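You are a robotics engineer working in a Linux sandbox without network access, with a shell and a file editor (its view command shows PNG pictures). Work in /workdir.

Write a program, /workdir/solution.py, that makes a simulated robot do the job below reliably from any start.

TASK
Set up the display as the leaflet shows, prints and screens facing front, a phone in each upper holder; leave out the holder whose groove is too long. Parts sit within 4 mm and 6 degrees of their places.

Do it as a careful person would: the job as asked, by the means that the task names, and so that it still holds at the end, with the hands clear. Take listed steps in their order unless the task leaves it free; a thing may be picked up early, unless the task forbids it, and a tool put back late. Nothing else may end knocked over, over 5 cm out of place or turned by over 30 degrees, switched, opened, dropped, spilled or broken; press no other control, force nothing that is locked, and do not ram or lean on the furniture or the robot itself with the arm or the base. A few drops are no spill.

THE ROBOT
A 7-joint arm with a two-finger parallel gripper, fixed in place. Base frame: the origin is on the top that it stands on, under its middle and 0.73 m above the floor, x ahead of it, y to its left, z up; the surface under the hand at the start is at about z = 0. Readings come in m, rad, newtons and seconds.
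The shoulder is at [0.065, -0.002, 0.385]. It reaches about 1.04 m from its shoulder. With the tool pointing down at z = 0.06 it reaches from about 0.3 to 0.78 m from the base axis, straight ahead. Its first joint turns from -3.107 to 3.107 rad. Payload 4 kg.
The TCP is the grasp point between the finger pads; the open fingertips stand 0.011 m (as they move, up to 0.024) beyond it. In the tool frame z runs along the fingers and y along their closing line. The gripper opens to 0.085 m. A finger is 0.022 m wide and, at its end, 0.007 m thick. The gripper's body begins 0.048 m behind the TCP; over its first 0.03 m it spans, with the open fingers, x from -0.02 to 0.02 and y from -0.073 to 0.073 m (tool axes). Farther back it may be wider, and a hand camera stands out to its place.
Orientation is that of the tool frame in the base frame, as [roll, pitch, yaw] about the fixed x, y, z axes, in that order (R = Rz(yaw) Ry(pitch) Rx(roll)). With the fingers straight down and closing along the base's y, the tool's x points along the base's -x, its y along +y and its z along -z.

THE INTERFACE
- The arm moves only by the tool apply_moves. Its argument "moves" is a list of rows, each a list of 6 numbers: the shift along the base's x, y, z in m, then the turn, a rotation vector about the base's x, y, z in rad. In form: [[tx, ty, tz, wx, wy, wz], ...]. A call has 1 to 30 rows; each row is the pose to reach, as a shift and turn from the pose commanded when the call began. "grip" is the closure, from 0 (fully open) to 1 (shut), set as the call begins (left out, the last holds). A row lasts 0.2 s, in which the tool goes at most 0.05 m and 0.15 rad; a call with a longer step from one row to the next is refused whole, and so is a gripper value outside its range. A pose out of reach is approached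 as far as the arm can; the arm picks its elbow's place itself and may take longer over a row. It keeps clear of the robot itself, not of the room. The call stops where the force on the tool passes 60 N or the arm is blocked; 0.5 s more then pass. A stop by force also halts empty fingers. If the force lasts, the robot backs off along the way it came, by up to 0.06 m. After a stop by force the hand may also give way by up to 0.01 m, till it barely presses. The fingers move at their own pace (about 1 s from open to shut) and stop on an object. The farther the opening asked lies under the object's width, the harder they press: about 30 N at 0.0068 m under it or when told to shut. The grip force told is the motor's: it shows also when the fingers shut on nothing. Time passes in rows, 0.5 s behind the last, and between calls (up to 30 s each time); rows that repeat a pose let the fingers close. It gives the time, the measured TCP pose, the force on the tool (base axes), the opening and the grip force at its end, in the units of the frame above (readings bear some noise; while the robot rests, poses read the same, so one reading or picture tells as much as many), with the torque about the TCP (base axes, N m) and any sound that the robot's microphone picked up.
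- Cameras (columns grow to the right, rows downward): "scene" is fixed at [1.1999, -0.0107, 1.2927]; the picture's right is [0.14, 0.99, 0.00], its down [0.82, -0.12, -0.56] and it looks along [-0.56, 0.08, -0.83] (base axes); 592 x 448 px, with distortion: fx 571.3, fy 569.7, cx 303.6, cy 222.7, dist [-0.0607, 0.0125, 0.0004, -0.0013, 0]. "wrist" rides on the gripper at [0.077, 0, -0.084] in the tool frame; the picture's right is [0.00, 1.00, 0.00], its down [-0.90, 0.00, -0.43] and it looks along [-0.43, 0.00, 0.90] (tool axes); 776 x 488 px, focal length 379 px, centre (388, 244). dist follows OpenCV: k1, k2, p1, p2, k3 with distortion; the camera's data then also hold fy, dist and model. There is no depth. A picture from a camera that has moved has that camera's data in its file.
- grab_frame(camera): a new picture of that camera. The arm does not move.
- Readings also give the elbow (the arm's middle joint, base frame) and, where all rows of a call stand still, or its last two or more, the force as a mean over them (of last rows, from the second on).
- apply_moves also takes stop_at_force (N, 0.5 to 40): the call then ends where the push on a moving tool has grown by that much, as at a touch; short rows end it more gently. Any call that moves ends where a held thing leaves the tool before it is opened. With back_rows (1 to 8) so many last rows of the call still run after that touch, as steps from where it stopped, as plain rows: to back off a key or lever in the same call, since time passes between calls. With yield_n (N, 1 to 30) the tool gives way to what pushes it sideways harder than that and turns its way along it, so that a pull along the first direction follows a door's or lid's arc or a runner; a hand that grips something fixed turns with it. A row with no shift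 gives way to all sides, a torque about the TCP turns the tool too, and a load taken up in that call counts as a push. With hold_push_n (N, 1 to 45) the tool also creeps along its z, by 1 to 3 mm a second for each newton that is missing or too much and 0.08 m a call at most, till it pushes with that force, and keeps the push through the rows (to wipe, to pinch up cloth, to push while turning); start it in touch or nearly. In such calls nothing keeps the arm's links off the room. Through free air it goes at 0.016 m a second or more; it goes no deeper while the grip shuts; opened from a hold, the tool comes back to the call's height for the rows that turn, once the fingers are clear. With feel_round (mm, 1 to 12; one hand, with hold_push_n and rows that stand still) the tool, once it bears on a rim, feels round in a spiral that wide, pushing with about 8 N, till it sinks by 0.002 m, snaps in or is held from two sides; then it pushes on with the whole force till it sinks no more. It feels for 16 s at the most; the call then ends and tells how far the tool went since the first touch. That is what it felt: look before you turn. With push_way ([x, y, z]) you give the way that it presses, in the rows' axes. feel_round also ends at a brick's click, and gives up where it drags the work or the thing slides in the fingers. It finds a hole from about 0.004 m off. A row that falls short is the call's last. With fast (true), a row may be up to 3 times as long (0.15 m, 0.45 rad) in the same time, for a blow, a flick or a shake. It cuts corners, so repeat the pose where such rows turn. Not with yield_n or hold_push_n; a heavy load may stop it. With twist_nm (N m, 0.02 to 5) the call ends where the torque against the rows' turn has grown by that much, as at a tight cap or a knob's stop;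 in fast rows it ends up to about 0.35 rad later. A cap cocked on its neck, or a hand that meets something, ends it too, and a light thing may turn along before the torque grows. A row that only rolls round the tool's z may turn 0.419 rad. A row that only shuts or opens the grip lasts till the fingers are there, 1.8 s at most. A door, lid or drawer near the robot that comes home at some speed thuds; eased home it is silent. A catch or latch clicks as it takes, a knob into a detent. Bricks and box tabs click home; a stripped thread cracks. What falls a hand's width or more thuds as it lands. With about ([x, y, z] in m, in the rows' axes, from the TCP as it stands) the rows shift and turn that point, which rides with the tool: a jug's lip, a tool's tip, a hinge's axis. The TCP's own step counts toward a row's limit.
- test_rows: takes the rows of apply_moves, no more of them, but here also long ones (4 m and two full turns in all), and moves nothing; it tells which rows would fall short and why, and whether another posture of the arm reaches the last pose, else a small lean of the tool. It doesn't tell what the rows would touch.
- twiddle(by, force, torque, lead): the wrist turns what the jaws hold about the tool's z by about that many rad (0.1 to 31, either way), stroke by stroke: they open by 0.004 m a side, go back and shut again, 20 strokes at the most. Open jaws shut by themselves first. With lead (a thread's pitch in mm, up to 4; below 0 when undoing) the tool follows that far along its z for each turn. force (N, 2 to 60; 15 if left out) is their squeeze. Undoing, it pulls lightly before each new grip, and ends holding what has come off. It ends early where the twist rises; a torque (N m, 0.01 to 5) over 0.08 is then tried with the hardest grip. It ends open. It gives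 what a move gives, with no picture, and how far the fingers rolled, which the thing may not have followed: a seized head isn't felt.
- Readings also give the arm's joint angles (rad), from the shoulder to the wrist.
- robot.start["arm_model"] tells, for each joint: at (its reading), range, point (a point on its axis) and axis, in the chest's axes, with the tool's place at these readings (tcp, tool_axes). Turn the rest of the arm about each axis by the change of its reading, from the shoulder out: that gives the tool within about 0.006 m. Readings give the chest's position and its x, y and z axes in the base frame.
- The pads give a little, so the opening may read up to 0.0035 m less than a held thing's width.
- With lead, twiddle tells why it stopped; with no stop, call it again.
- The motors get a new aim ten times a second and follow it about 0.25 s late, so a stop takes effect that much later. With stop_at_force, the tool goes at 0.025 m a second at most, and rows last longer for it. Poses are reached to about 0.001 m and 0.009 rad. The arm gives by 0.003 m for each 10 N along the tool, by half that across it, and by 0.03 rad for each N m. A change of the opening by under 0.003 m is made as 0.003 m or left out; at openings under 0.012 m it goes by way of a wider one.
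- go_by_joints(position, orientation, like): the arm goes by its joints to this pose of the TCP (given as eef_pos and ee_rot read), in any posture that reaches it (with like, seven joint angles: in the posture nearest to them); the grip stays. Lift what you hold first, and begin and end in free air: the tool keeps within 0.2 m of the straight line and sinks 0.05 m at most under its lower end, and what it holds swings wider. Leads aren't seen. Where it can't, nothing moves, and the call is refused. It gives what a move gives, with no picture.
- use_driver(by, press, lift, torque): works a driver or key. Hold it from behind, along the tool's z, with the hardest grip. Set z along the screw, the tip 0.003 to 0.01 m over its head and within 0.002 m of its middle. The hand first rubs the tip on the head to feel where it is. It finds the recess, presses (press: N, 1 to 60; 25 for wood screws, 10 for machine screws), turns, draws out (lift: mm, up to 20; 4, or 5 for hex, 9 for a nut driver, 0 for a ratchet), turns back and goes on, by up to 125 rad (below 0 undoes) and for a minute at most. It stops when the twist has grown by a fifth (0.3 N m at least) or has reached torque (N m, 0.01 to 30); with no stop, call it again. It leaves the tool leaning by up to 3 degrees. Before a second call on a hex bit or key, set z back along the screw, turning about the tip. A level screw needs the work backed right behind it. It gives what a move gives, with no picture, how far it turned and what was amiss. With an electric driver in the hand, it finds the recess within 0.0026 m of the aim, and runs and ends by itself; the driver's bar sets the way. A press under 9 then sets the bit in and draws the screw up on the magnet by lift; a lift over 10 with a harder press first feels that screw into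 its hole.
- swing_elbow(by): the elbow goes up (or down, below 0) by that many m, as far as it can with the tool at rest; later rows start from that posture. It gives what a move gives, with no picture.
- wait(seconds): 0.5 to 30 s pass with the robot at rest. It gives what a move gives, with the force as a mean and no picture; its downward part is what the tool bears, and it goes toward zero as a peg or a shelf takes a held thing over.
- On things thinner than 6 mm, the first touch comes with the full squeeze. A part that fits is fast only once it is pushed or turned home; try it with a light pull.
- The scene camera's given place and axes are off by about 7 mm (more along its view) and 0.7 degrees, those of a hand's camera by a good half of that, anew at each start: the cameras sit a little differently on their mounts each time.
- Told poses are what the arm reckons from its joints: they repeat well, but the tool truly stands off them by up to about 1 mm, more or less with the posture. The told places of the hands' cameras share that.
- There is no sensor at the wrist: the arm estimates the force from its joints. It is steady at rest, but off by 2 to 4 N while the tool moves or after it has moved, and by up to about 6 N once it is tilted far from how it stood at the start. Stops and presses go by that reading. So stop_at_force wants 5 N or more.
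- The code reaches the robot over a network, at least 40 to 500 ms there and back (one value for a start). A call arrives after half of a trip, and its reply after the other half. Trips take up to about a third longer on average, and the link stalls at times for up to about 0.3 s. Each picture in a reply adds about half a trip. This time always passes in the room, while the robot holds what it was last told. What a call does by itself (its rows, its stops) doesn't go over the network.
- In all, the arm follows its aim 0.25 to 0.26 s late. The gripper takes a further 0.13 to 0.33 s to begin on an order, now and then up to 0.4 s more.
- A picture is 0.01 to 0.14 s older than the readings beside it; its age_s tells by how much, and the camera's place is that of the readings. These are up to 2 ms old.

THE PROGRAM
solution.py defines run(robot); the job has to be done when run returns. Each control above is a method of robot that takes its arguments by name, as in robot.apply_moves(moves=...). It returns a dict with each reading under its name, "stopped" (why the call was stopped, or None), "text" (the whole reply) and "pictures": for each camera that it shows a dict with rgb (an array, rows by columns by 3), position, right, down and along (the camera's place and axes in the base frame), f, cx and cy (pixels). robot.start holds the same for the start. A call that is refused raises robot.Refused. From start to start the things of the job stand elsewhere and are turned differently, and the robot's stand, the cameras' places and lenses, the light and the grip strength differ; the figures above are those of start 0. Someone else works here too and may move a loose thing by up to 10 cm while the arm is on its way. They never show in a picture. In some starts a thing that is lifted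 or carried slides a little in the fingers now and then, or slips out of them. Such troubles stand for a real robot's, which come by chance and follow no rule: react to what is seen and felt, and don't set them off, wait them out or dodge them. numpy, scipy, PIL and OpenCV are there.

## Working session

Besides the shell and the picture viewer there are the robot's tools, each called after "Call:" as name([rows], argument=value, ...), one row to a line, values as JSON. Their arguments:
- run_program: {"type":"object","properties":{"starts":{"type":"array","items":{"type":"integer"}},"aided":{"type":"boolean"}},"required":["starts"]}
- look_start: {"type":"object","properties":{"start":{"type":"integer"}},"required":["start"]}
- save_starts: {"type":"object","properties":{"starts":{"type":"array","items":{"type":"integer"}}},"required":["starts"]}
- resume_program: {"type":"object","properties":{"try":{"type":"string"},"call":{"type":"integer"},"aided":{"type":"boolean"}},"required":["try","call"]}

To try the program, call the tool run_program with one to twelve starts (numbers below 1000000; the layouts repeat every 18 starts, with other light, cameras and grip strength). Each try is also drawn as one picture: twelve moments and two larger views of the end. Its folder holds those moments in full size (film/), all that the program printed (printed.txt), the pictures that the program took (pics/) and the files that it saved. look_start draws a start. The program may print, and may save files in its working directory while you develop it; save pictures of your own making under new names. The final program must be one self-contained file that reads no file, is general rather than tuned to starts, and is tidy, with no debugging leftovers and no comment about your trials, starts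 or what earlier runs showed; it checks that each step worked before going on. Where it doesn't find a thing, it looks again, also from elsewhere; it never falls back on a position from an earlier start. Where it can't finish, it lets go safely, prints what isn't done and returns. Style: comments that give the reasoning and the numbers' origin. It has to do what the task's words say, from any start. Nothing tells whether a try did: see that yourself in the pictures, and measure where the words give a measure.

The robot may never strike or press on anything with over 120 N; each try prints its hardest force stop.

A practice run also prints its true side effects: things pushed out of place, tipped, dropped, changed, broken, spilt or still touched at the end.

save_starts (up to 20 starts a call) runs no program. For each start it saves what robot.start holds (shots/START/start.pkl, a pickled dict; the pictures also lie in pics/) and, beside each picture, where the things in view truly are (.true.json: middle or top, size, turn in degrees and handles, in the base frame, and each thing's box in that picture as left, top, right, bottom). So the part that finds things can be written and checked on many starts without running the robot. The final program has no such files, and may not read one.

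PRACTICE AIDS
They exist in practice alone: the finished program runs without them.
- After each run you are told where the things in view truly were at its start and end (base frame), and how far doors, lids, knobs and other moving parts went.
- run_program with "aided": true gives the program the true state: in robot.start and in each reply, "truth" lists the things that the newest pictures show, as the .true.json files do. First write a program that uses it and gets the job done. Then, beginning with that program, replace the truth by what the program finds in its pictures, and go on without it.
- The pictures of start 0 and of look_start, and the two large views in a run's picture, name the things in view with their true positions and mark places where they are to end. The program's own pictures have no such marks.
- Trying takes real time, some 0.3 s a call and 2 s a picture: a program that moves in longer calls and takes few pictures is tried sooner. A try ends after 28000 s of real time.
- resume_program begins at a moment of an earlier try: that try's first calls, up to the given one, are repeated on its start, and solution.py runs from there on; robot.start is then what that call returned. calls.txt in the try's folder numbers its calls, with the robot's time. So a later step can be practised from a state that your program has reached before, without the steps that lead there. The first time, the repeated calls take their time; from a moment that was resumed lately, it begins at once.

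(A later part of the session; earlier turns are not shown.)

```bash
cd /workdir/dev; cat src/60_job.py
```

```text
# -------------------------------------------------------------------------------- the job

APPROACH = 50           # the open hand's straight way to and from a part, along the fingers
SQUEEZE = 8             # an opening this far under a part's width gives the full 30 N
TOUCH = 8               # N; the force reading alone wanders by 4 N in a move
HOVER = 10              # a part is measured this far above its slot
SLIDE = 40              # no part can slide farther down in the fingers and still be held
CLEAR = 50              # a part this far up is out of any rack, and higher than a holder
HIGH = 350              # this high, the hand is over the finished display (250) and the leaflet (280)
NEAR = (7, 8)           # mm and degrees: a part this near its place is in its slot or on its pad
ALLOWED = (4, 6)        # the task's limits
SAFE = (3.2, 4.5)       # those, less what the pictures may err by
GOOD = (2, 3.5)         # what is aimed at, to leave room for later nudges
COLOURS = ("yellow", "purple", "white", "red")

# At rest a phone leans on the back roll and has its foot against the front one, with no play.
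# So it goes in more upright, with 2 mm to spare on each side. It is let go only when it is
# nearly at rest, for a longer fall rocks the holder.
PHONE_ENTRY = pose((0, -6.8, 5.6), (-11, 0, 0))
PHONE_RELEASE = pose((0, -8, 6.2), (-17, 0, 0))
PHONE_REST = pose((0, -9.6, 6.1), (-20.7, 0, 0))


class Job:
    def __init__(self, robot):
        self.arm = Arm(robot)
        self.parts = [Part("robot", ROBOT, np.eye(4))]
        self.plinth = self.board = None
        self.steps = []
        self.load = self.held = self.grasp = None       # the part in the fingers, its pose in the tool

    def add(self, *arguments, **options):
        self.parts.append(Part(*arguments, **options))
        return self.parts[-1]

    def around(self, *parts):
        return Obstacles([other for other in self.parts if other not in (*parts, self.load)])

    # ---- moving

    def route(self, end, opening):
        """Poses up, round and down to `end`, as low as leaves room to everything."""
        arm, room, start = self.arm, self.around(), self.arm.aim
        bodies = [(hand_shape(opening), np.eye(4), 15)]
        if self.load:
            bodies.append((self.load.shape, self.held, 25))

        def free(poses):
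            return all(room.gap(shape, arm.in_reach(tool) @ at, margin + 1) > margin
                       for tool in poses for shape, at, margin in bodies)

        direct = arm.arc(start, end)
        if free([start] + direct):
            return direct
        lowest = max(start[2, 3], end[2, 3])
        for height, bulge in product(np.arange(lowest, max(lowest + 1, 560), 25), (0, 80, 160)):
            up, over = (raised(tool, height - tool[2, 3]) for tool in (start, end))
            across = [up] + arm.arc(up, over, bulge)
            if free(across):
                return arm.straight(start, up) + across + [over] + arm.straight(over, end)
        raise GiveUp("there is no free way for the hand")

    def follow(self, poses, **options):
        """Moves, and makes sure that the load is still in the fingers. Tells if it got there."""
        arrived = self.arm.follow(poses, **options)
        if self.load and not arrived:
            self.arm.follow([self.arm.aim] * 3, touching=True)      # empty fingers close further
        if self.load and self.arm.opening < self.grasp.width - 5:
            self.load.base, self.load.place = None, self.arm.at @ self.held
            self.load.lost, self.load = True, None
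            raise Trouble("it slipped out of the fingers")
        return arrived

    def go(self, end, step=25, **options):
        return self.follow(self.arm.straight(self.arm.aim, end, step), **options)

    def travel(self, end, opening=None):
        """Goes through free air. An upper arm that has twisted past a right angle would take the
        first joint to its end, so it is unwound first; likewise if the hand is held up."""
        arm = self.arm
        for again in (False, True):
            if again or abs(arm.joints[2]) > 100:
                arm.unwind(HIGH + PHONE_SIZE[2] if self.load else HIGH)
            poses = [arm.in_reach(tool) for tool in self.route(end, max(opening or 0, arm.opening))]
            if self.follow(poses + [end], opening=opening):
                return
        raise Trouble("the hand was held up on its way")

    def look(self):
        view = self.arm.look()
        if self.board:
            view.wood = solids_of(BOARD, self.board.where)[:1]
        if self.load:
            view.load = solids_of(self.load.shape, view.tool @ self.held)
        return view

    def look_at(self, target, distance, spin, pitch=10):
        """A picture of the target; at spin 0 the camera is on the side away from the robot."""
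        arm, room = self.arm, self.around()
        outward = np.degrees(np.arctan2(*(target - arm.shoulder)[1::-1]))
        # Near the robot the hand has to stand off and lean out; far from it, it has to lean in.
        ways = [(10 * k, max(pitch - 5 * k, -30)) for k in range(12)] + [(0, pitch + 5 * k) for k in range(1, 9)]
        tools = [arm.viewpoint(target, distance + more, outward + spin, lean) for more, lean in ways]
        easiest = max(tools, key=arm.ease)
        good = (tool for tool in tools if arm.ease(tool) > 15 and room.gap(hand_shape(FULL_OPENING), tool, 25) > 20)
        self.travel(next(good, arm.in_reach(at_least(easiest, HIGH))), FULL_OPENING)
        return self.look()

    def look_round(self, target, distance, turn=0, spread=80, pitch=10):
        return [self.look_at(target, distance, spin + turn, pitch) for spin in (spread, 0, -spread)]

    # ---- finding

    def locate(self, part, views, guess, near, far=None, span=(6, 6, 0, 0, 0, 3)):
        """The standing part's pose near the guess, the share of its edges that bear it out,
        and the number of their samples that are in sight."""
        twists = lattice(span, (1.5, 1.5, 1.5, 1, 1, 1.5))
        offset, share, count = fit(views, [guess] * len(views), part, np.eye(4), self.around(part).solids,
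                                   near, far or near, twists, 0.1 if far else 0.03)
        note('fit', part.name, offset, share, count, items=[(part, guess @ untwist(offset))], views=views) #DBG
        return guess @ untwist(offset), share * (count > 15), count

    def refresh(self, deck, views):
        """Measures the plinth or the shelf in the views that measure a part on it, so that the
        arm's and the camera's errors cancel. Tells whether it is still there, as far as is seen."""
        where, share, count = self.locate(deck, views, deck.where, (2, 2, 0.5, 0.1, 0.1, 0.5), span=(3, 3, 0, 0, 0, 0))
        if share > 0.5:
            deck.where = where
        return share > 0.5 or count < 80

    def spot_plinth(self, view):
        """The plinth's pose as this view shows it, or None."""
        part, twists = Part("plinth", PLINTH, np.eye(4)), lattice((12, 12, 12, 0, 0, 4), (3, 3, 4, 1, 1, 1))
        for guess in spot_deck(view, PLINTH_SIZE, LOWER_X, LOWER_PAD_Y):
            for start in search(view, guess, part, np.eye(4), [], twists, 3, 1):
                offset, share, count = refine([view], [guess], part, np.eye(4), [], (10, 10, 10, 1, 1, 3), start,
                                              (7, 4, 2.5, 1.5))
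                note('plinth', offset, share, count) #DBG
                # Turned by half a circle the pads still fit, but only two thirds of all edges.
                if share > 0.8 and count > 200:
                    return guess @ untwist(offset)
        return None

    def find_plinth(self):
        """Sweeps the table from above everything, then calibrates the camera on the plinth."""
        arm = self.arm
        arm.unwind(HIGH)
        for radius, azimuth in product((380, 560), (25, -15, 60, -55, 100)):
            where = self.spot_plinth(self.look_at(put(pose(turn=(0, 0, azimuth)), (radius, 0, 30)), 480, 0, 15))
            if where is not None:
                break
        else:
            raise Trouble("the plinth is not to be seen")
        self.plinth = self.add("plinth", PLINTH, pose((*where[:2, 3], BOARD_TOP), (0, 0, heading_of(where))))
        self.board = self.add("ware board", BOARD, self.plinth.where @ pose((0, -PLINTH_Y, 0)))
        self.add("table and leaflet", ROOM, pose((0, PLINTH_Y, 0)), self.board)
        views, poses = [], []
        for x, spin in ((0, -110), (-150, 0), (150, 0), (0, 110), (60, 55), (-60, -55), (0, 0)):
            view = self.look_at(put(self.plinth.where, (x, -25, PLINTH_SIZE[2])), 300, spin)
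            if (where := self.spot_plinth(view)) is not None:
                views.append(view), poses.append(where)
            if len(views) == 4:
                break
        else:
            raise Trouble("the camera can't be calibrated on the plinth")
        arm.mount, self.plinth.where = calibrate(views, self.plinth, poses)
        self.board.where = self.plinth.where @ pose((0, -PLINTH_Y, 0))
        # The bare ware board before the plinth is the colour chart: against grey it has
        # 12 % more red than green and 17 % less blue.
        strip = solids_of(Shape().block((0, -160, -1), (280, 50, 1), 100), self.plinth.where)
        wood = np.median(np.concatenate([view.rgb[view.cover(strip) & ~view.cover(view.fingers, 5)]
                                         for view in views]), axis=0)
        arm.balance = wood[1] / wood * (1.12, 1, 0.83)
        note('mount', twist(inv(TOLD_MOUNT) @ arm.mount), twist(self.plinth.where), arm.balance) #DBG

    def fit_holder(self, colour, views, guess, others):
        """The holder, short or long and any way round, that covers the colour best near the guess."""
        results = []
        for shape in (HOLDER, LONG_HOLDER):
            part = Part(f"{colour} holder", shape, guess, colour=colour)
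            turned = [guess @ pose(turn=(0, 0, angle)) for angle in range(0, 360, 15)]
            best, second = search_outline(views, colour, shape, turned, others)[:2]
            for where in (best, second, best @ pose(turn=(0, 0, 180))):
                offset, share, _ = refine(views, [where] * len(views), part, np.eye(4), others, (10, 10, 0.3, 0.1, 0.1, 10))
                total, pixels = covered(views, colour, shape, where @ untwist(offset), others)
                results.append((total, total / max(pixels, 1), share, shape, where @ untwist(offset)))
        total, fill, share, shape, where = max(results, key=lambda result: result[0])
        note('holder', colour, shape is HOLDER, fill, share, twist(inv(self.plinth.where) @ where), [int(r[0]) for r in results]) #DBG
        return (total, shape, where) if fill > 0.4 and share > 0.6 else None

    def find_holders(self, views, middle, levels=(BOARD_TOP,)):
        """Notes each holder that lies loose round the point, at one of these heights."""
        loose = [part for part in self.parts if part.glaze and (part.base is None or part.lost)]
        others = self.around(*loose).solids
        for colour in COLOURS:
            known = {part.shape: part for part in self.parts if part.glaze == colour}
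            if known and not any(part in loose for part in known.values()):
                continue
            found = [self.fit_holder(colour, views, guess, others)
                     for level in levels for guess in spot_colour(views, colour, middle, level)]
            taken = []
            for _, shape, where in sorted(filter(None, found), key=lambda entry: -entry[0]):
                if any(shape is other or apart(where, place)[0] < 45 for other, place in taken):
                    continue
                taken.append((shape, where))
                if shape not in known:
                    self.add(f"{colour} holder", shape, where, colour=colour)
                elif known[shape] in loose:
                    known[shape].stands_at(where)

    def find_shelf(self, shelf, middle, spin=0):
        view = self.look_at(middle, 400, spin)
        fits = [self.locate(shelf, [view], guess, (10, 10, 10, 10, 10, 5), span=(9, 9, 0, 0, 0, 4.5))
                for guess in spot_deck(view, SHELF_SIZE, UPPER_X, UPPER_PAD_Y)]
        where, share, _ = max(fits, key=lambda entry: entry[1])
        if share > 0.7:                 # wrong poses get less than 0.5
            shelf.stands_at(where)
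        return view

    def find_plate(self, part, views, middle, levels):
        """Seeks a plate that stands upright round the point, at one of these heights. Its outline
        would fit back to front as well, so it is taken to be turned by less than a right angle."""
        others, twists, found = self.around(part).solids, lattice((90, 90, 0, 0, 0, 0), (3,) * 6), []
        for level, turn in product(levels, range(-80, 81, 10)):
            guess = pose((*middle[:2], level), (0, 0, heading_of(part.where) + turn))
            for start in search(views[1], guess, part, np.eye(4), [], twists):
                where = guess @ untwist(start)
                if not any(other is not part and apart(other.where, where)[0] < 20 for other in self.parts):
                    offset, share, count = refine(views, [where] * len(views), part, np.eye(4), others,
                                                  (4, 4, 0.2, 0.5, 0.3, 5))
                    found.append((share * (count > 100), where @ untwist(offset)))
        share, where = max(found, key=lambda entry: entry[0], default=(0, None))
        note('plate', part.name, share, where is not None and twist(inv(self.board.where) @ where), np.sort([f[0] for f in found])[-6:]) #DBG
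        if share > 0.75:
            part.stands_at(where)

    def find_small(self, part, middle, turn):
        """Looks round the point from three sides for a holder or a plate: where it was last,
        where it came from, and then anywhere on the board, the plinth and the shelf."""
        views = self.look_round(middle, 340, turn, pitch=10 if part.glaze else -10)     # aslant, to see a print
        lean = 0 if part.glaze or part.shape is RISER else 10
        for guess in (part.where, part.home):
            where, share, _ = self.locate(part, views, guess, (3, 3, 0.2, 0.3, 0.3, 2),
                                          (8, 8, 2, 1 + lean, 1, 5), (9, 9, 0, lean, 0, 6))
            if share > 0.6:
                part.where, part.lost = where, False
                break
        levels = [BOARD_TOP] + [deck.where[2, 3] + size[2] for deck in self.parts
                                for shape, size in ((PLINTH, PLINTH_SIZE), (SHELF, SHELF_SIZE)) if deck.shape is shape]
        if part.lost and not part.glaze:
            self.find_plate(part, views, middle, levels)
        # This also notes a holder that has been moved into the fingers' way.
        self.find_holders(views, middle, levels if part.lost and part.glaze else levels[:1])

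    def refind(self, part):
        """Looks for a part that isn't where it was, first there and then farther around."""
< truncated lines 257-420 >
... down")
        arm.grip(grasp.width - SQUEEZE)
        note('gripped', arm.opening, arm.force, twist(inv(tool) @ arm.at)) #DBG
        if not -4 < arm.opening - grasp.width < 2:
            arm.grip(min(grasp.width + 9, FULL_OPENING))
            self.withdraw()
            part.lost = True
            raise Trouble("the fingers did not close on it")
        self.load, self.held, self.grasp = part, inv(grasp.tool), grasp
        return view

    def lift(self):
        """Draws the load straight out of its rack or slot. One that slides far on the way is
        poorly held, so it is put back to be gripped anew."""
        part, start = self.load, self.arm.aim @ self.held
        out = pose(start[:3, 2] * CLEAR) @ start
        self.go(out @ inv(self.held), 8)
        seen = self.measure_load(self.look())
        if seen and apart(out, self.arm.at @ self.held)[0] < 12:
            return
        self.go(raised(start, -5) @ inv(self.held), 2, touching=True, stop_at_force=TOUCH)
        if seen and apart(start, self.arm.at @ self.held)[0] > 4:       # on the rack's rim it would topple
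            self.go(out @ inv(self.held), 8)
            return
        self.release(part.base)
        part.where = start
        raise Trouble("it slid in the fingers")

    def withdraw(self):
        self.arm.go(backed_off(self.arm.aim, APPROACH), 8)

    def release(self, base):
        part, self.load = self.load, None
        part.base = base
        part.where = self.arm.at @ self.held
        self.arm.grip(min(self.grasp.width + 5, FULL_OPENING))
        self.withdraw()

    def measure_load(self, view):
        """Fits the held part to the picture; if it has slid between the pads, then downward.
        Tells whether it was found."""
        part, view.load = self.load, []
        down = -view.tool[2, :3]
        upright = pose(turn=(0, np.degrees(np.arctan2(down[0], down[2])), 0))
        # Seen edge-on, a riser doesn't show a swing; gripped at its middle, it has none.
        swing = 0 if part.shape is RISER else 8
        twists = lattice((swing / 4, 0, SLIDE / 2, 0, swing, 0), (1,) * 6) + (0, 0, SLIDE / 2 - 1, 0, 0, 0)
        offset, share, count = fit([view], [view.tool @ upright], part, inv(upright) @ self.held, self.around().solids,
                                   (0.5, 0.5, 0.4, 0.25, 0.6 if part.shape is PHONE else 0.25, 0.3),
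                                   (0.5 + swing / 6, 0.5, 20, 0.25, 0.3 + swing / 4, 0.3), twists, 0.25 if part.glaze else 0.15)
        self.held = upright @ untwist(offset) @ inv(upright) @ self.held
        if part.glaze:      # from this near, an outline puts a holder 0.8 mm too far from the camera
            self.held = pose((0.8, 0, 0)) @ self.held
        view.load = solids_of(part.shape, view.tool @ self.held)
        note('held', part.name, offset, share, count, items=[(part, view.tool @ self.held)], views=[view]) #DBG
        return share > 0.4

    def check_load(self, view):
        """Measures the load, and makes sure that it is still held by the same faces."""
        if not self.measure_load(view) or self.arm.opening < self.grasp.width - 3:
            raise Trouble("it has turned or slid too far in the fingers")

    def sight(self, step):
        """Measures the load and its slot in the same two pictures."""
        # A riser hides its own slot from the camera, so that is seen from beside it first.
        aside = -30 * np.sign(step.place[0, 3]) if step.part.shape is RISER else 0
        hover = raised(step.goal, step.depth + HOVER)
        beside = raised(step.goal @ pose((aside, 0, 0)), step.depth + SLIDE) @ inv(self.held)
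        if apart(self.arm.aim, beside)[0] > 70:
            self.travel(beside)
        else:
            self.go(raised(self.arm.aim, beside[2, 3] - self.arm.aim[2, 3]), 8)
            self.go(beside, 8)
        views = [self.look()]
        self.check_load(views[0])
        self.go(hover @ inv(self.held), 4, stop_at_force=2 * TOUCH)
        views.append(self.look())
        self.check_load(views[1])
        if not self.refresh(step.deck, views):
            step.deck.lost = True
            raise Trouble(f"the {step.deck.name} is not where it was")

    def peck(self, step):
        """Lowers the load where it is likeliest to go in, given the misses so far. Tells if it did.

        The camera looks along y, so that is the less sure direction.
        """
        arm, goal, axes = self.arm, step.goal, step.base.where[:3, :3]
        shifts = lattice((3, 3, 0), (0.2, 0.2, 1))
        side, square = int(np.sqrt(len(shifts))), ((shifts * (1.3, 0.8, 0)) ** 2).sum(1)
        chance = np.exp(-square / 0.6) + 0.1 * np.exp(-square / 3)
        for miss in step.misses:
            chance *= 1 - 0.9 * np.exp(-(((shifts - miss)[:, :2] / 0.6) ** 4).sum(1))
        shift = shifts[cv2.GaussianBlur(chance.reshape(side, side), (0, 0), 2.2).argmax()]
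        aim = pose(axes @ shift) @ goal
        if step.part.shape is RISER and step.base is self.plinth:
            self.hook_in(raised(aim, step.depth))
        else:
            self.follow([raised(aim, step.depth + 3) @ inv(self.held)] * 2, touching=True)
        # Tiles and holders seat by their own weight, and a press would jolt what stands on the display.
        press = 0.5 if step.part.shape in (TILE, HOLDER) else 5
        for _ in range(2):              # the force reading may end a move with no touch
            self.go(raised(aim, -press) @ inv(self.held), 1.5, touching=True, stop_at_force=TOUCH)
            miss = axes.T @ ((arm.at @ self.held)[:3, 3] - goal[:3, 3])
            note('down', shift, miss, twist(inv(goal) @ arm.at @ self.held)[3:], arm.force) #DBG
            if miss[2] < 3:
                return True
        step.misses.append(miss)
        return False

    def hook_in(self, mouth):
        """Starts a riser into its slot by its front edge, which has room anywhere along it.

        The edge is rubbed from side to side till it drops in, and is drawn against the slot's
        front wall. When the riser is then set upright, its back edge clears the other wall.
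        """
        edge = pose((0, -RISER_SIZE[1] / 2, 0))
        way = ((0, 2, 3, 3), (0, 2, -1.5, 3), (1.5, 2, -1.5, 3), (-1.5, 2, -1.5, 3), (0, 2, -3, 3),     # x, y, z, lean
               (0, -1.2, -3, 3), (0, -1.2, -3, 0), (0, 0, -5, 0))
        poses = [mouth @ edge @ pose(place, (lean, 0, 0)) @ inv(self.held @ edge) for *place, lean in way]
        self.follow([tool for tool in poses for _ in range(3)], touching=True, stop_at_force=2 * TOUCH)

    def set_down(self, where):
        """Stands the load on something flat, or in its rack."""
        part, step = self.load, Step(self.load, self.board, inv(self.board.where) @ where, SLIDE)
        self.go(raised(self.arm.aim, 20), 8)
        self.travel(raised(where, CLEAR) @ inv(self.held))
        if self.measure_load(self.look()):
            any(self.peck(step) for _ in range(10))
        else:
            self.go(raised(where, -5) @ inv(self.held), 2, touching=True, stop_at_force=TOUCH)
        self.release(None)
        part.stands_at(where)

    def restage(self, part, goal, cost):
        """Moves the part to a spot from which a clearly better grasp takes it to the goal."""
        best = None, cost - 3
        for where in self.free_spots(part, range(0, 360, 90))[:40:3]:
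            _, onward = self.choose_grasp(part, where, goal, best[1])
            grasp, there = self.choose_grasp(part, part.where, where, 20)
            if grasp and max(onward, there) < best[1]:
                best = where, max(onward, there)
        note('restage', part.name, cost, best[1], None if best[0] is None else twist(inv(self.board.where) @ best[0])) #DBG
        if best[0] is not None:
            self.take(part, best[0])
            self.lift()
            self.set_down(best[0])

    def put_in(self, step):
        part = step.part
        if part.glaze and (cost := self.choose_grasp(part, part.where, step.goal)[1]) > 10:
            self.restage(part, step.goal, cost)
        tip = np.eye(4)                 # what the part does between going in and being let go
        if part.shape is PHONE:
            # Along the groove, the holder's pad tells its middle about as well as a picture does.
            x = (inv(step.deck.where) @ step.base.where)[0, 3]
            step.entry = pose(((np.sign(x) * UPPER_X - x) / 2, 0, 0)) @ PHONE_ENTRY
            tip = inv(PHONE_ENTRY) @ PHONE_RELEASE
        self.take(part, step.goal @ tip)
        if part.shape is RISER:
            # A miss swings it in the fingers. Stood on the plinth, it is level again.
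            part.home = self.plinth.where @ pose((step.place[0, 3] / 2, RISER_Y - 15, PLINTH_SIZE[2]))
        self.lift()
        for _ in range(1 if part.shape is RISER else 8):
            self.sight(step)
            if self.peck(step):
                if part.shape is PHONE:
                    felt = (self.arm.at @ self.held - step.goal)[2, 3]
                    self.go(raised(step.goal @ tip, felt) @ inv(self.held), 2, touching=True)
                return self.release(step.base)
        raise Trouble("it missed its place")

    def settle(self, step):
        """Sets a part right that is in its place but leans or has shifted, without taking it out.
        A holder with a phone in it is drawn along by the phone."""
        part = next((other for other in self.parts if other.shape is PHONE and other.base is step.part), step.part)
        self.refresh(step.deck, [self.take(part, part.where)])
        shift = step.goal @ inv(step.part.where)
        self.go(raised(shift @ part.where, 0.5) @ inv(self.held), 1.5, touching=True, stop_at_force=2 * TOUCH)
        step.part.base, step.part.place = step.base, step.place
        self.release(part.base)

    def straighten(self, step):
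        """Stands the sign up when it leans in its slot. Let go from a grip it may tip again, so
        the fingers only close in on its faces, till it falls back on its foot."""
        pinch, _ = self.choose_grasp(step.part, step.goal, step.goal, among=SIGN_PINCHES)
        if pinch is None:
            return self.settle(step)
        self.travel(backed_off(step.goal @ pinch.tool, APPROACH), pinch.width)
        if self.go(step.goal @ pinch.tool, 4, stop_at_force=TOUCH):
            self.arm.grip(SIGN_SIZE[1] + 3)
            self.arm.grip(pinch.width)
        self.withdraw()

    # ---- checking

    def measure(self, step, views):
        """Notes where a part that has been put in now is: flat in its place, unless it shows otherwise."""
        part = step.part
        lean = 0 if part.glaze or part.shape in (RISER, SHELF) else 6
        rise = 0 if part.glaze else 3       # a holder can only be up if it is off sideways, too
        where, share, _ = self.locate(part, views, step.base.where @ step.place,
                                      (1.5, 1.5, 0.1, 0.05 + lean / 6, 0.05, 1),
                                      (3, 3, 0.2 + rise, 1 + lean, 1, 2), (6, 6, rise, lean, 0, 3))
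        part.lost = share < 0.5
        if not part.lost:
            part.base = step.base
            part.where = where
        note('rests', part.name, twist(inv(step.place) @ part.place), np.array(step.error())) #DBG

    def attempt(self, step):
        """Puts the part in or sets it right, and looks at the outcome."""
        part = step.part
        if step.within(*NEAR) and part.shape is SIGN and tilt_of(part.where) > 2:
            self.straighten(step)
        elif step.within(*NEAR) and part.shape is not PHONE:
            self.settle(step)
        else:
            if part.shape in (RISER, SHELF):
                self.make_room(self.steps[2])
            self.put_in(step)
        views = [self.look()]
        self.refresh(step.deck, views)
        self.measure(step, views)

    def do(self, step):
        """Carries out a step until a picture shows that it has worked. The job goes on if the
        part is at least near its place, for the last look may find it right after all."""
        part, near_misses, dead_end = step.part, 0, False
        for _ in range(12):
            try:
                self.put_back()
                for each in (step.deck, part):
                    if each.lost:
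                        self.refind(each)
                near_misses += step.within(*NEAR)
                if step.within(*(SAFE if part.shape is PHONE else GOOD)) or near_misses > 2:
                    return                      # a phone finds its own rest, which can't be bettered
                self.attempt(step)
            except Trouble as trouble:
                print(f"{part.name}: {trouble}")
                note('TROUBLE', part.name, trouble) #DBG
            except GiveUp:
                note('TROUBLE giveup', part.name) #DBG
                if step.within(*NEAR) and not self.load:
                    return
                if dead_end:
                    raise
                dead_end = part.lost = True     # things may have been moved: look again
        if self.load or not step.within(*NEAR):
            raise GiveUp(f"the {part.name} does not get to its place")

    def put_back(self):
        if self.load:
            self.set_down(self.load.home)

    def inspect(self, steps):
        """Looks at the display from three sides and sets right what has shifted, until all is well."""
        for _ in range(4):
            middle = put(self.plinth.where, (0, 0, 100))
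            views = self.look_round(middle, 340, spread=60, pitch=-10)
            self.refresh(self.plinth, views)
            for step in steps:
                if step.part.shape is not RISER:        # the shelf hides them, and sits on their pegs
                    self.measure(step, views)
            wrong = [step for step in steps if not step.within(*SAFE)]
            if not wrong:
                return
            for step in wrong:
                self.do(step)

    def finish(self):
        """Lets go of the load, if there is one, and takes the hand well above everything."""
        try:
            self.put_back()
        except (Trouble, GiveUp):
            if self.load:                       # onto whatever is under it
                self.arm.go(raised(self.arm.aim, -self.arm.aim[2, 3]), 3, touching=True, stop_at_force=TOUCH)
                self.release(None)
        self.arm.rise(HIGH)


def run(robot):
    job = Job(robot)
    try:
        job.find_plinth()
        done = []
        for stage in job.survey():
            for step in stage:
                job.do(step)
            done += stage
            job.inspect(done)
    except (Trouble, GiveUp, robot.Refused) as trouble:
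        print(f"Stopped: {trouble}")
    job.finish()
    left = [step.part.name for step in job.steps if not step.within(*ALLOWED)]
    print("The display is set up." if job.steps and not left else f"Not in place: {', '.join(left) or 'all parts'}.")
```

```bash
cd /workdir/dev; sed -n 255,425p src/60_job.py
```

```text
    def refind(self, part):
        """Looks for a part that isn't where it was, first there and then farther around."""
        middle = put(part.where, part.shape.skin.mean(0))
        for shift, turn in (((0, 0), 0), ((0, 0), 40), ((120, 0), 0), ((-120, 0), 0), ((0, -120), 0), ((0, 120), 0)):
            point = middle + self.board.where[:3, :2] @ shift
            if part.shape is SHELF:
                self.find_shelf(part, point, turn)
            elif part.shape is not PLINTH:
                self.find_small(part, point, turn)
            elif (where := self.spot_plinth(self.look_at(point, 400, turn))) is not None:
                part.stands_at(pose((*where[:2, 3], BOARD_TOP), (0, 0, heading_of(where))))
            if not part.lost:
                return
        raise GiveUp(f"the {part.name} is not to be found")

    def survey(self):
        """Finds all the parts, and gives the leaflet's steps in three stages. Each is to be checked
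        before the next, for a holder is harder to set right once its tile or its phone is in."""
        plinth, board = self.plinth, self.board
        risers = [self.add("riser", RISER, pose((x, y, 0)), board) for x, y in RISER_RACKS]
        sign = self.add("sign", SIGN, pose((*SIGN_RACK, 0)), board)
        tiles = [self.add("name tile", TILE, pose((x, y, 0)), board) for x, y in TILE_RACKS]
        phones = [self.add("phone", PHONE, pose((x, y, 0)), board) for x, y in PHONE_RACKS]

        for x, y in ((300, -50), (300, -110), (380, 20), (-330, -50), (0, -100)):
            middle = put(board.where, (x, y, 20))
            self.find_holders(self.look_round(middle, 360), middle)
            holders = {part.colour: part for part in self.parts if part.shape is HOLDER}
            if len(holders) == len(COLOURS):
                break
        else:
            raise Trouble("not all the holders are to be found")

        shelf = Part("shelf", SHELF, board.where @ pose((-330, -20, 0)))
        shelf.lost = True
        view = self.find_shelf(shelf, put(shelf.where, (0, 0, 20)))
        if shelf.lost:
            self.refind(shelf)
        self.parts.append(shelf)

        covers = [view.cover(solids_of(TILE, tile.where)) for tile in tiles]
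        colours = max(permutations(COLOURS), key=lambda order: sum(view.glaze(colour)[cover].mean()
                                                                   for colour, cover in zip(order, covers)))
        for tile, colour in zip(tiles, colours):
            tile.name, tile.colour = f"{colour} name tile", colour
        tiles = dict(zip(colours, tiles))
        note('tiles', colours) #DBG

        low, high = PLINTH_SIZE[2], SHELF_SIZE[2]
        foot = low - RISER_DEPTH
        steps = [Step(riser, plinth, pose((side * RISER_X, RISER_Y, foot)), RISER_DEPTH)
                 for riser, side in zip(risers[::-1], (1, -1))]
        steps += [Step(shelf, plinth, pose((0, RISER_Y, foot + RISER_SIZE[2])), PEG[1]),
                  Step(sign, shelf, pose((0, 0, high + SIGN_BLOCK[2] - SIGN_DEPTH)), SIGN_DEPTH)]
        places = [("yellow", shelf, -UPPER_X, UPPER_PAD_Y, UPPER_TILE_Y, high),
                  ("purple", shelf, UPPER_X, UPPER_PAD_Y, UPPER_TILE_Y, high),
                  ("white", plinth, -LOWER_X, LOWER_PAD_Y, LOWER_TILE_Y, low),
                  ("red", plinth, LOWER_X, LOWER_PAD_Y, LOWER_TILE_Y, low)]
        steps += [Step(holders[colour], base, pose((x, y, top - PAD_DEPTH)), PAD_DEPTH)
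                  for colour, base, x, y, _, top in places]
        stages = [steps, [Step(tiles[colour], base, pose((x, y, top - TILE_DEPTH)), TILE_DEPTH)
                          for colour, base, x, _, y, top in places],
                  [Step(phone, holders[colour], PHONE_REST, 24, PHONE_ENTRY, shelf)
                   for phone, colour in zip(phones, ("yellow", "purple"))]]
        self.steps = sum(stages, [])
        return stages

    # ---- planning

    def strain(self, tool):
        """The cost of working at this pose, from the arm's reach and the wrist's twist."""
        ease = min(self.arm.ease(each) for each in (tool, raised(tool, 40), raised(tool, 80), backed_off(tool, APPROACH)))
        spin = abs(self.arm.polar(tool)[5])
        return max(20 - ease, 0) ** 2 / 60 + max(spin - 110, 0) / 20 if ease > 0 and spin < 172 else np.inf

    @staticmethod
    def tightness(room, tool, opening):
        """The cost of the hand's straight way to this pose and up from it, from the gaps left."""
        hand, gap = hand_shape(opening), 8
        for each in (*(backed_off(tool, by) for by in (5, 20, APPROACH)), raised(tool, 20), raised(tool, 50)):
            if (gap := room.gap(hand, each, gap)) < 1.5:
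                return np.inf
        # At the very end the tips may well be near what the part stands on.
        return (8 - gap) / 2 if room.gap(hand, tool, 2) >= 1.5 else np.inf

    def choose_grasp(self, part, start, end, limit=np.inf, among=None):
        """The cheapest grasp that takes the part from start to end, and its cost."""
        room, best = self.around(part), (None, limit)
        rough = [(grasp.cost + self.strain(start @ grasp.tool) + self.strain(end @ grasp.tool), grasp)
                 for grasp in among or GRASPS[part.shape]]
        for cost, grasp in sorted(rough, key=lambda entry: entry[0]):
            for where, spare in ((end, 5), (start, 9)):
                if cost < best[1]:
                    cost += self.tightness(room, where @ grasp.tool, min(grasp.width + spare, FULL_OPENING))
            if cost < best[1]:
                best = grasp, cost
        return best

    def free_spots(self, part, turns):
        """Poses on the ware board with the most room round them, for a part that stands by itself."""
        room, spots = self.around(part, self.board), []
        racks = Obstacles([self.board]).solids[1:]
        inner = 175 - np.abs(part.shape.skin[:, :2]).max()
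        for x, y, turn in product(range(-390, 391, 30), np.arange(-inner, inner + 1, 27), turns):
            where = self.board.where @ pose((x, y, 0), (0, 0, turn))
            above = raised(where, 30)   # off the table, which is among the obstacles
            gap = min(room.gap(part.shape, above, 35), clearance(put(where, part.shape.skin), racks + room.solids[1:], 35))
            if gap > 8:
                spots.append((gap - norm(where[:2, 3] - part.where[:2, 3]) / 50, where))
        return [where for _, where in sorted(spots, key=lambda spot: -spot[0])]

    # ---- handling

    def make_room(self, step):
        """Slides the plinth forward if the shelf would come to lie on the robot's mounting plate.

        The open fingertips stand in the two pads and draw it by their front rims.
        """
        robot, plinth = Obstacles(self.parts[:1]), self.plinth
        for _ in range(3):
            way = next((way for way in range(45) if robot.gap(SHELF, plinth.where @ pose((0, -way, 0)) @ step.place) > 4), None)
            if way is None:
                raise GiveUp("the plinth stands too near the robot")
            if way == 0:
                return
            rim = LOWER_PAD_Y - PAD[1] / 2 + 11         # a finger is 22 wide
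            tips = pose((0, rim + 8, PLINTH_SIZE[2] - PAD_DEPTH)) @ pointing_down(-90)
            tool = backed_off(plinth.where @ tips, fingertip(FULL_OPENING))
            self.travel(raised(tool, APPROACH), FULL_OPENING)
            self.go(raised(tool, 10))
            self.go(raised(tool, -5), 1.5, touching=True, stop_at_force=TOUCH)
            forward = -plinth.where[:3, 1]
            self.go(pose(forward * (8 + way + 3)) @ raised(self.arm.aim, -0.5), 2, touching=True, stop_at_force=25)
            self.go(pose(-forward * 3) @ raised(self.arm.aim, 4), 4)
            self.withdraw()
            self.refind(plinth.mark_lost())
            note('slid', way, twist(inv(self.board.where) @ plinth.where)) #DBG
        raise GiveUp("the plinth would not slide")

    def take(self, part, goal):
        """Grips the part in a way that also suits the goal."""
        arm = self.arm
        for _ in range(4):
            grasp, cost = self.choose_grasp(part, part.where, goal)
            if grasp is None:
                raise GiveUp(f"no grasp takes the {part.name} to its place")
            note('grasp', part.name, cost, twist(grasp.tool)[:3], heading_of(grasp.tool), 180 - tilt_of(grasp.tool)) #DBG
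            self.travel(backed_off(part.where @ grasp.tool, APPROACH), min(grasp.width + 9, FULL_OPENING))
            # In its rack or slot, a plate may lean by its play.
            lean = 5 if part.shape in (SIGN, PHONE) else 0
            view = self.look()
            where, share, _ = self.locate(part, [view], part.where, (3, 3, 0.2, 0.3, 0.3, 2),
                                          (4, 4, 0.2, 0.3 + lean, 0.3, 3), (6, 6, 0, lean, 0, 3))
            if share < 0.55:
                part.lost = True
                raise Trouble("it is not where it was")
            distance, angle = apart(part.where, where)
            part.where = where
            if distance < 4 and angle < 4:
                break
        tool = part.where @ grasp.tool
        arm.go(backed_off(tool, APPROACH - 10))
        if not arm.go(tool, 4, stop_at_force=TOUCH):
            self.withdraw()
            part.lost = True
            raise Trouble("the fingers met something on their way down")
        arm.grip(grasp.width - SQUEEZE)
        note('gripped', arm.opening, arm.force, twist(inv(tool) @ arm.at)) #DBG
        if not -4 < arm.opening - grasp.width < 2:
            arm.grip(min(grasp.width + 9, FULL_OPENING))
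            self.withdraw()
```

```bash
cd /workdir/dev; cat src/10_head.py src/50_parts.py
```

```text
"""Sets up the phone-holder display in the order of its leaflet.

    risers -> shelf -> sign -> upper holders -> lower holders -> name tiles -> phones

Every part is found by fitting its drawing (edges or outline) to pictures of the hand's
camera. The slots leave half a millimetre a side, no more than the arm scatters, so a part
is measured in the fingers together with its slot, and is then felt into place.

Lengths are in mm and angles in degrees, except in the calls to the robot. A pose is a
4 x 4 matrix. Each part's frame lies in the middle of its underside, with x to the right,
y to the back and z up as the part stands in the finished display.
"""
from collections import namedtuple
from contextlib import suppress
from itertools import permutations, product

import cv2
import numpy as np
from numpy.linalg import inv, norm
from scipy.spatial.transform import Rotation


class Trouble(Exception):
    """A step has not worked, but may be tried again; the message says how it failed."""


class GiveUp(Exception):
    """A step can't be done."""


# ---------------------------------------------------------------------------------- poses

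def pose(at=(0, 0, 0), turn=(0, 0, 0)):
    """The pose with this place and this rotation vector."""
    matrix = np.eye(4)
    matrix[:3, :3] = Rotation.from_rotvec(np.radians(turn)).as_matrix()
    matrix[:3, 3] = at
    return matrix


def twist(matrix):
    """Place and rotation vector of a pose, as six numbers."""
    return np.r_[matrix[:3, 3], np.degrees(Rotation.from_matrix(matrix[:3, :3]).as_rotvec())]


def untwist(six):
    return pose(six[:3], six[3:])


def put(matrix, points):
    return np.asarray(points, float) @ matrix[:3, :3].T + matrix[:3, 3]


def raised(matrix, by):
    return pose((0, 0, by)) @ matrix


def at_least(matrix, height):
    return raised(matrix, max(height - matrix[2, 3], 0))


def heading_of(matrix):
    return np.degrees(np.arctan2(matrix[1, 0], matrix[0, 0]))


def tilt_of(matrix):
    return np.degrees(np.arccos(np.clip(matrix[2, 2], -1, 1)))


def apart(one, other):
    """Distance and angle between two poses."""
    six = twist(inv(one) @ other)
    return norm(six[:3]), norm(six[3:])


def sine(angle):
    return np.sin(np.radians(angle))


def wrapped(angle):
    return (angle + 180) % 360 - 180


def pointing_down(heading, front=0, right=0):
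    """A hand whose camera is on the side `heading`, its wrist leaning to -y and to +x."""
    return (pose(turn=(front, 0, 0)) @ pose(turn=(0, right, 0))
            @ pose(turn=(0, 0, heading)) @ pose(turn=(180, 0, 0)))


# ------------------------------------------------------------------------ parts and grasps

Grasp = namedtuple("Grasp", "tool width cost")          # `tool` is in the part's frame


class Step:
    """A part that goes `depth` down into its base. It is lowered to `entry` and comes to rest
    at `place`, both in the base's frame."""

    def __init__(self, part, base, place, depth, entry=None, deck=None):
        self.part, self.base, self.place, self.depth = part, base, place, depth
        self.entry = place if entry is None else entry
        self.deck = deck or base        # the plinth or the shelf under it
        self.misses = []                # where the part has come down on the rim

    @property
    def goal(self):
        return self.base.where @ self.entry

    def error(self):
        """How far the part's middle and its axes are off, as last seen. A holder with one end
        up on its pad's rim is judged by where it would carry a phone's middle."""
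        if self.part.lost:
            return np.inf, np.inf
        middle = pose((0, 0, (PHONE if self.part.glaze else self.part.shape).skin[:, 2].max() / 2))
        return apart(self.base.where @ self.place @ middle, self.part.where @ middle)

    def within(self, distance, angle):
        return all(np.less(self.error(), (distance, angle)))


def grasp_at(point, beyond, width, heading, front=0, right=0, cost=0):
    """Pads on the point and fingertips `beyond` it. An upright hand is the best."""
    tool = pose(point) @ pointing_down(heading, front, right) @ pose((0, 0, beyond - fingertip(width)))
    return Grasp(tool, width, cost + (front ** 2 + right ** 2) / 300)


def plate_grasps(size, hold, beyond):
    """Across x, `hold` below the top. Closing that way, the hand may lean away from the robot."""
    return [grasp_at((0, 0, size[2] - hold), beyond, size[0], heading, front, 0, heading > 0)
            for heading in (-90, 90) for front in range(-24, 49, 6)]


def holder_grasps():
    """By the flat ends, at the middle or at either roll, or else over both rolls."""
    ends = [grasp_at((0, y, z), beyond, HOLDER_WIDTH, heading, front, 0, cost + (heading > 0) / 2)
            for y, z, beyond, cost in ((10, 18, 11, 0), (20, 20, 12, 0.3), (-26, 15, 6, 3), (-29, 15, 2, 5))
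            for heading in (-90, 90) for front in range(-24, 49, 6)]
    # The line through both rolls' axes rises by 9 degrees. Leaning by half of that, the pads
    # reach well round both rolls while the front tip's lowest corner stays 2 mm over the deck.
    # A pad that leans sideways bears right / 6 mm aside; that should be at the holder's middle,
    # or the holder's weight twists it out.
    rolls = [grasp_at((x - right / 6, 0, PAD_DEPTH + 2 + 46 * sine(4) + 11 * sine(abs(right))), 0,
                      HOLDER_LENGTH, heading, 4, right, 2 + (x / 8) ** 2)
             for x in (0, -6, 6, -12, 12) for heading in (0, 180) for right in range(-55, 56, 5)]
    return ends + rolls


def shelf_grasps():
    """By the sign's block, with the tips' corners 3 mm above the shelf."""
    return [grasp_at((x, 0, SHELF_SIZE[2] + 3 + 11 * sine(abs(right))), 0, SIGN_BLOCK[1],
                     heading, 0, right, abs(x) / 10)
            for x in (0, -25, 25) for heading in (0, 180) for right in range(-40, 41, 5)]


GRASPS = {RISER: plate_grasps(RISER_SIZE, 14, 14), SIGN: plate_grasps(SIGN_SIZE, 14, 14),
          TILE: plate_grasps(TILE_SIZE, 7, 7), PHONE: plate_grasps(PHONE_SIZE, 16, 16),
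          HOLDER: holder_grasps(), SHELF: shelf_grasps()}
# Astride the sign's top, which is up to 10 mm off when it leans.
SIGN_PINCHES = [grasp_at((0, 0, SIGN_SIZE[2] - 10), 4, 36, heading, 0, right)
                for heading in (0, 180) for right in range(-40, 41, 10)]


class Part:
    """A thing and where it is; if it rests on another part, it keeps its place on that."""

    def __init__(self, name, shape, where, base=None, colour=None):
        self.name, self.shape, self.colour = name, shape, colour
        self.base, self.place, self.lost = base, where, False
        self.glaze = colour if shape in (HOLDER, LONG_HOLDER) else None
        self.home = self.where          # where it can be put down, if it has to be

    @property
    def where(self):
        return self.base.where @ self.place if self.base else self.place

    @where.setter
    def where(self, where):
        self.place = inv(self.base.where) @ where if self.base else where

    def stands_at(self, where):
        """Notes that it has been found, or put down, outside the display."""
        self.base, self.place, self.home, self.lost = None, where, where, False

    def mark_lost(self):
        self.lost = True
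        return self


class Obstacles:
    """Parts as they stand now, to measure gaps to."""

    def __init__(self, parts):
        self.solids = [solid for part in parts for solid in solids_of(part.shape, part.where)]
        self.points = np.concatenate([put(part.where, part.shape.skin) for part in parts])

    def gap(self, shape, where, enough=20):
        """How near the shape comes to any of them; corners count on both sides."""
        points = put(where, shape.skin)
        least = clearance(points, self.solids, enough)
        near = ((self.points > points.min(0) - least) & (self.points < points.max(0) + least)).all(1)
        return clearance(self.points[near], solids_of(shape, where), least) if near.any() else least


def backed_off(tool, by):
    return tool @ pose((0, 0, -by))
```

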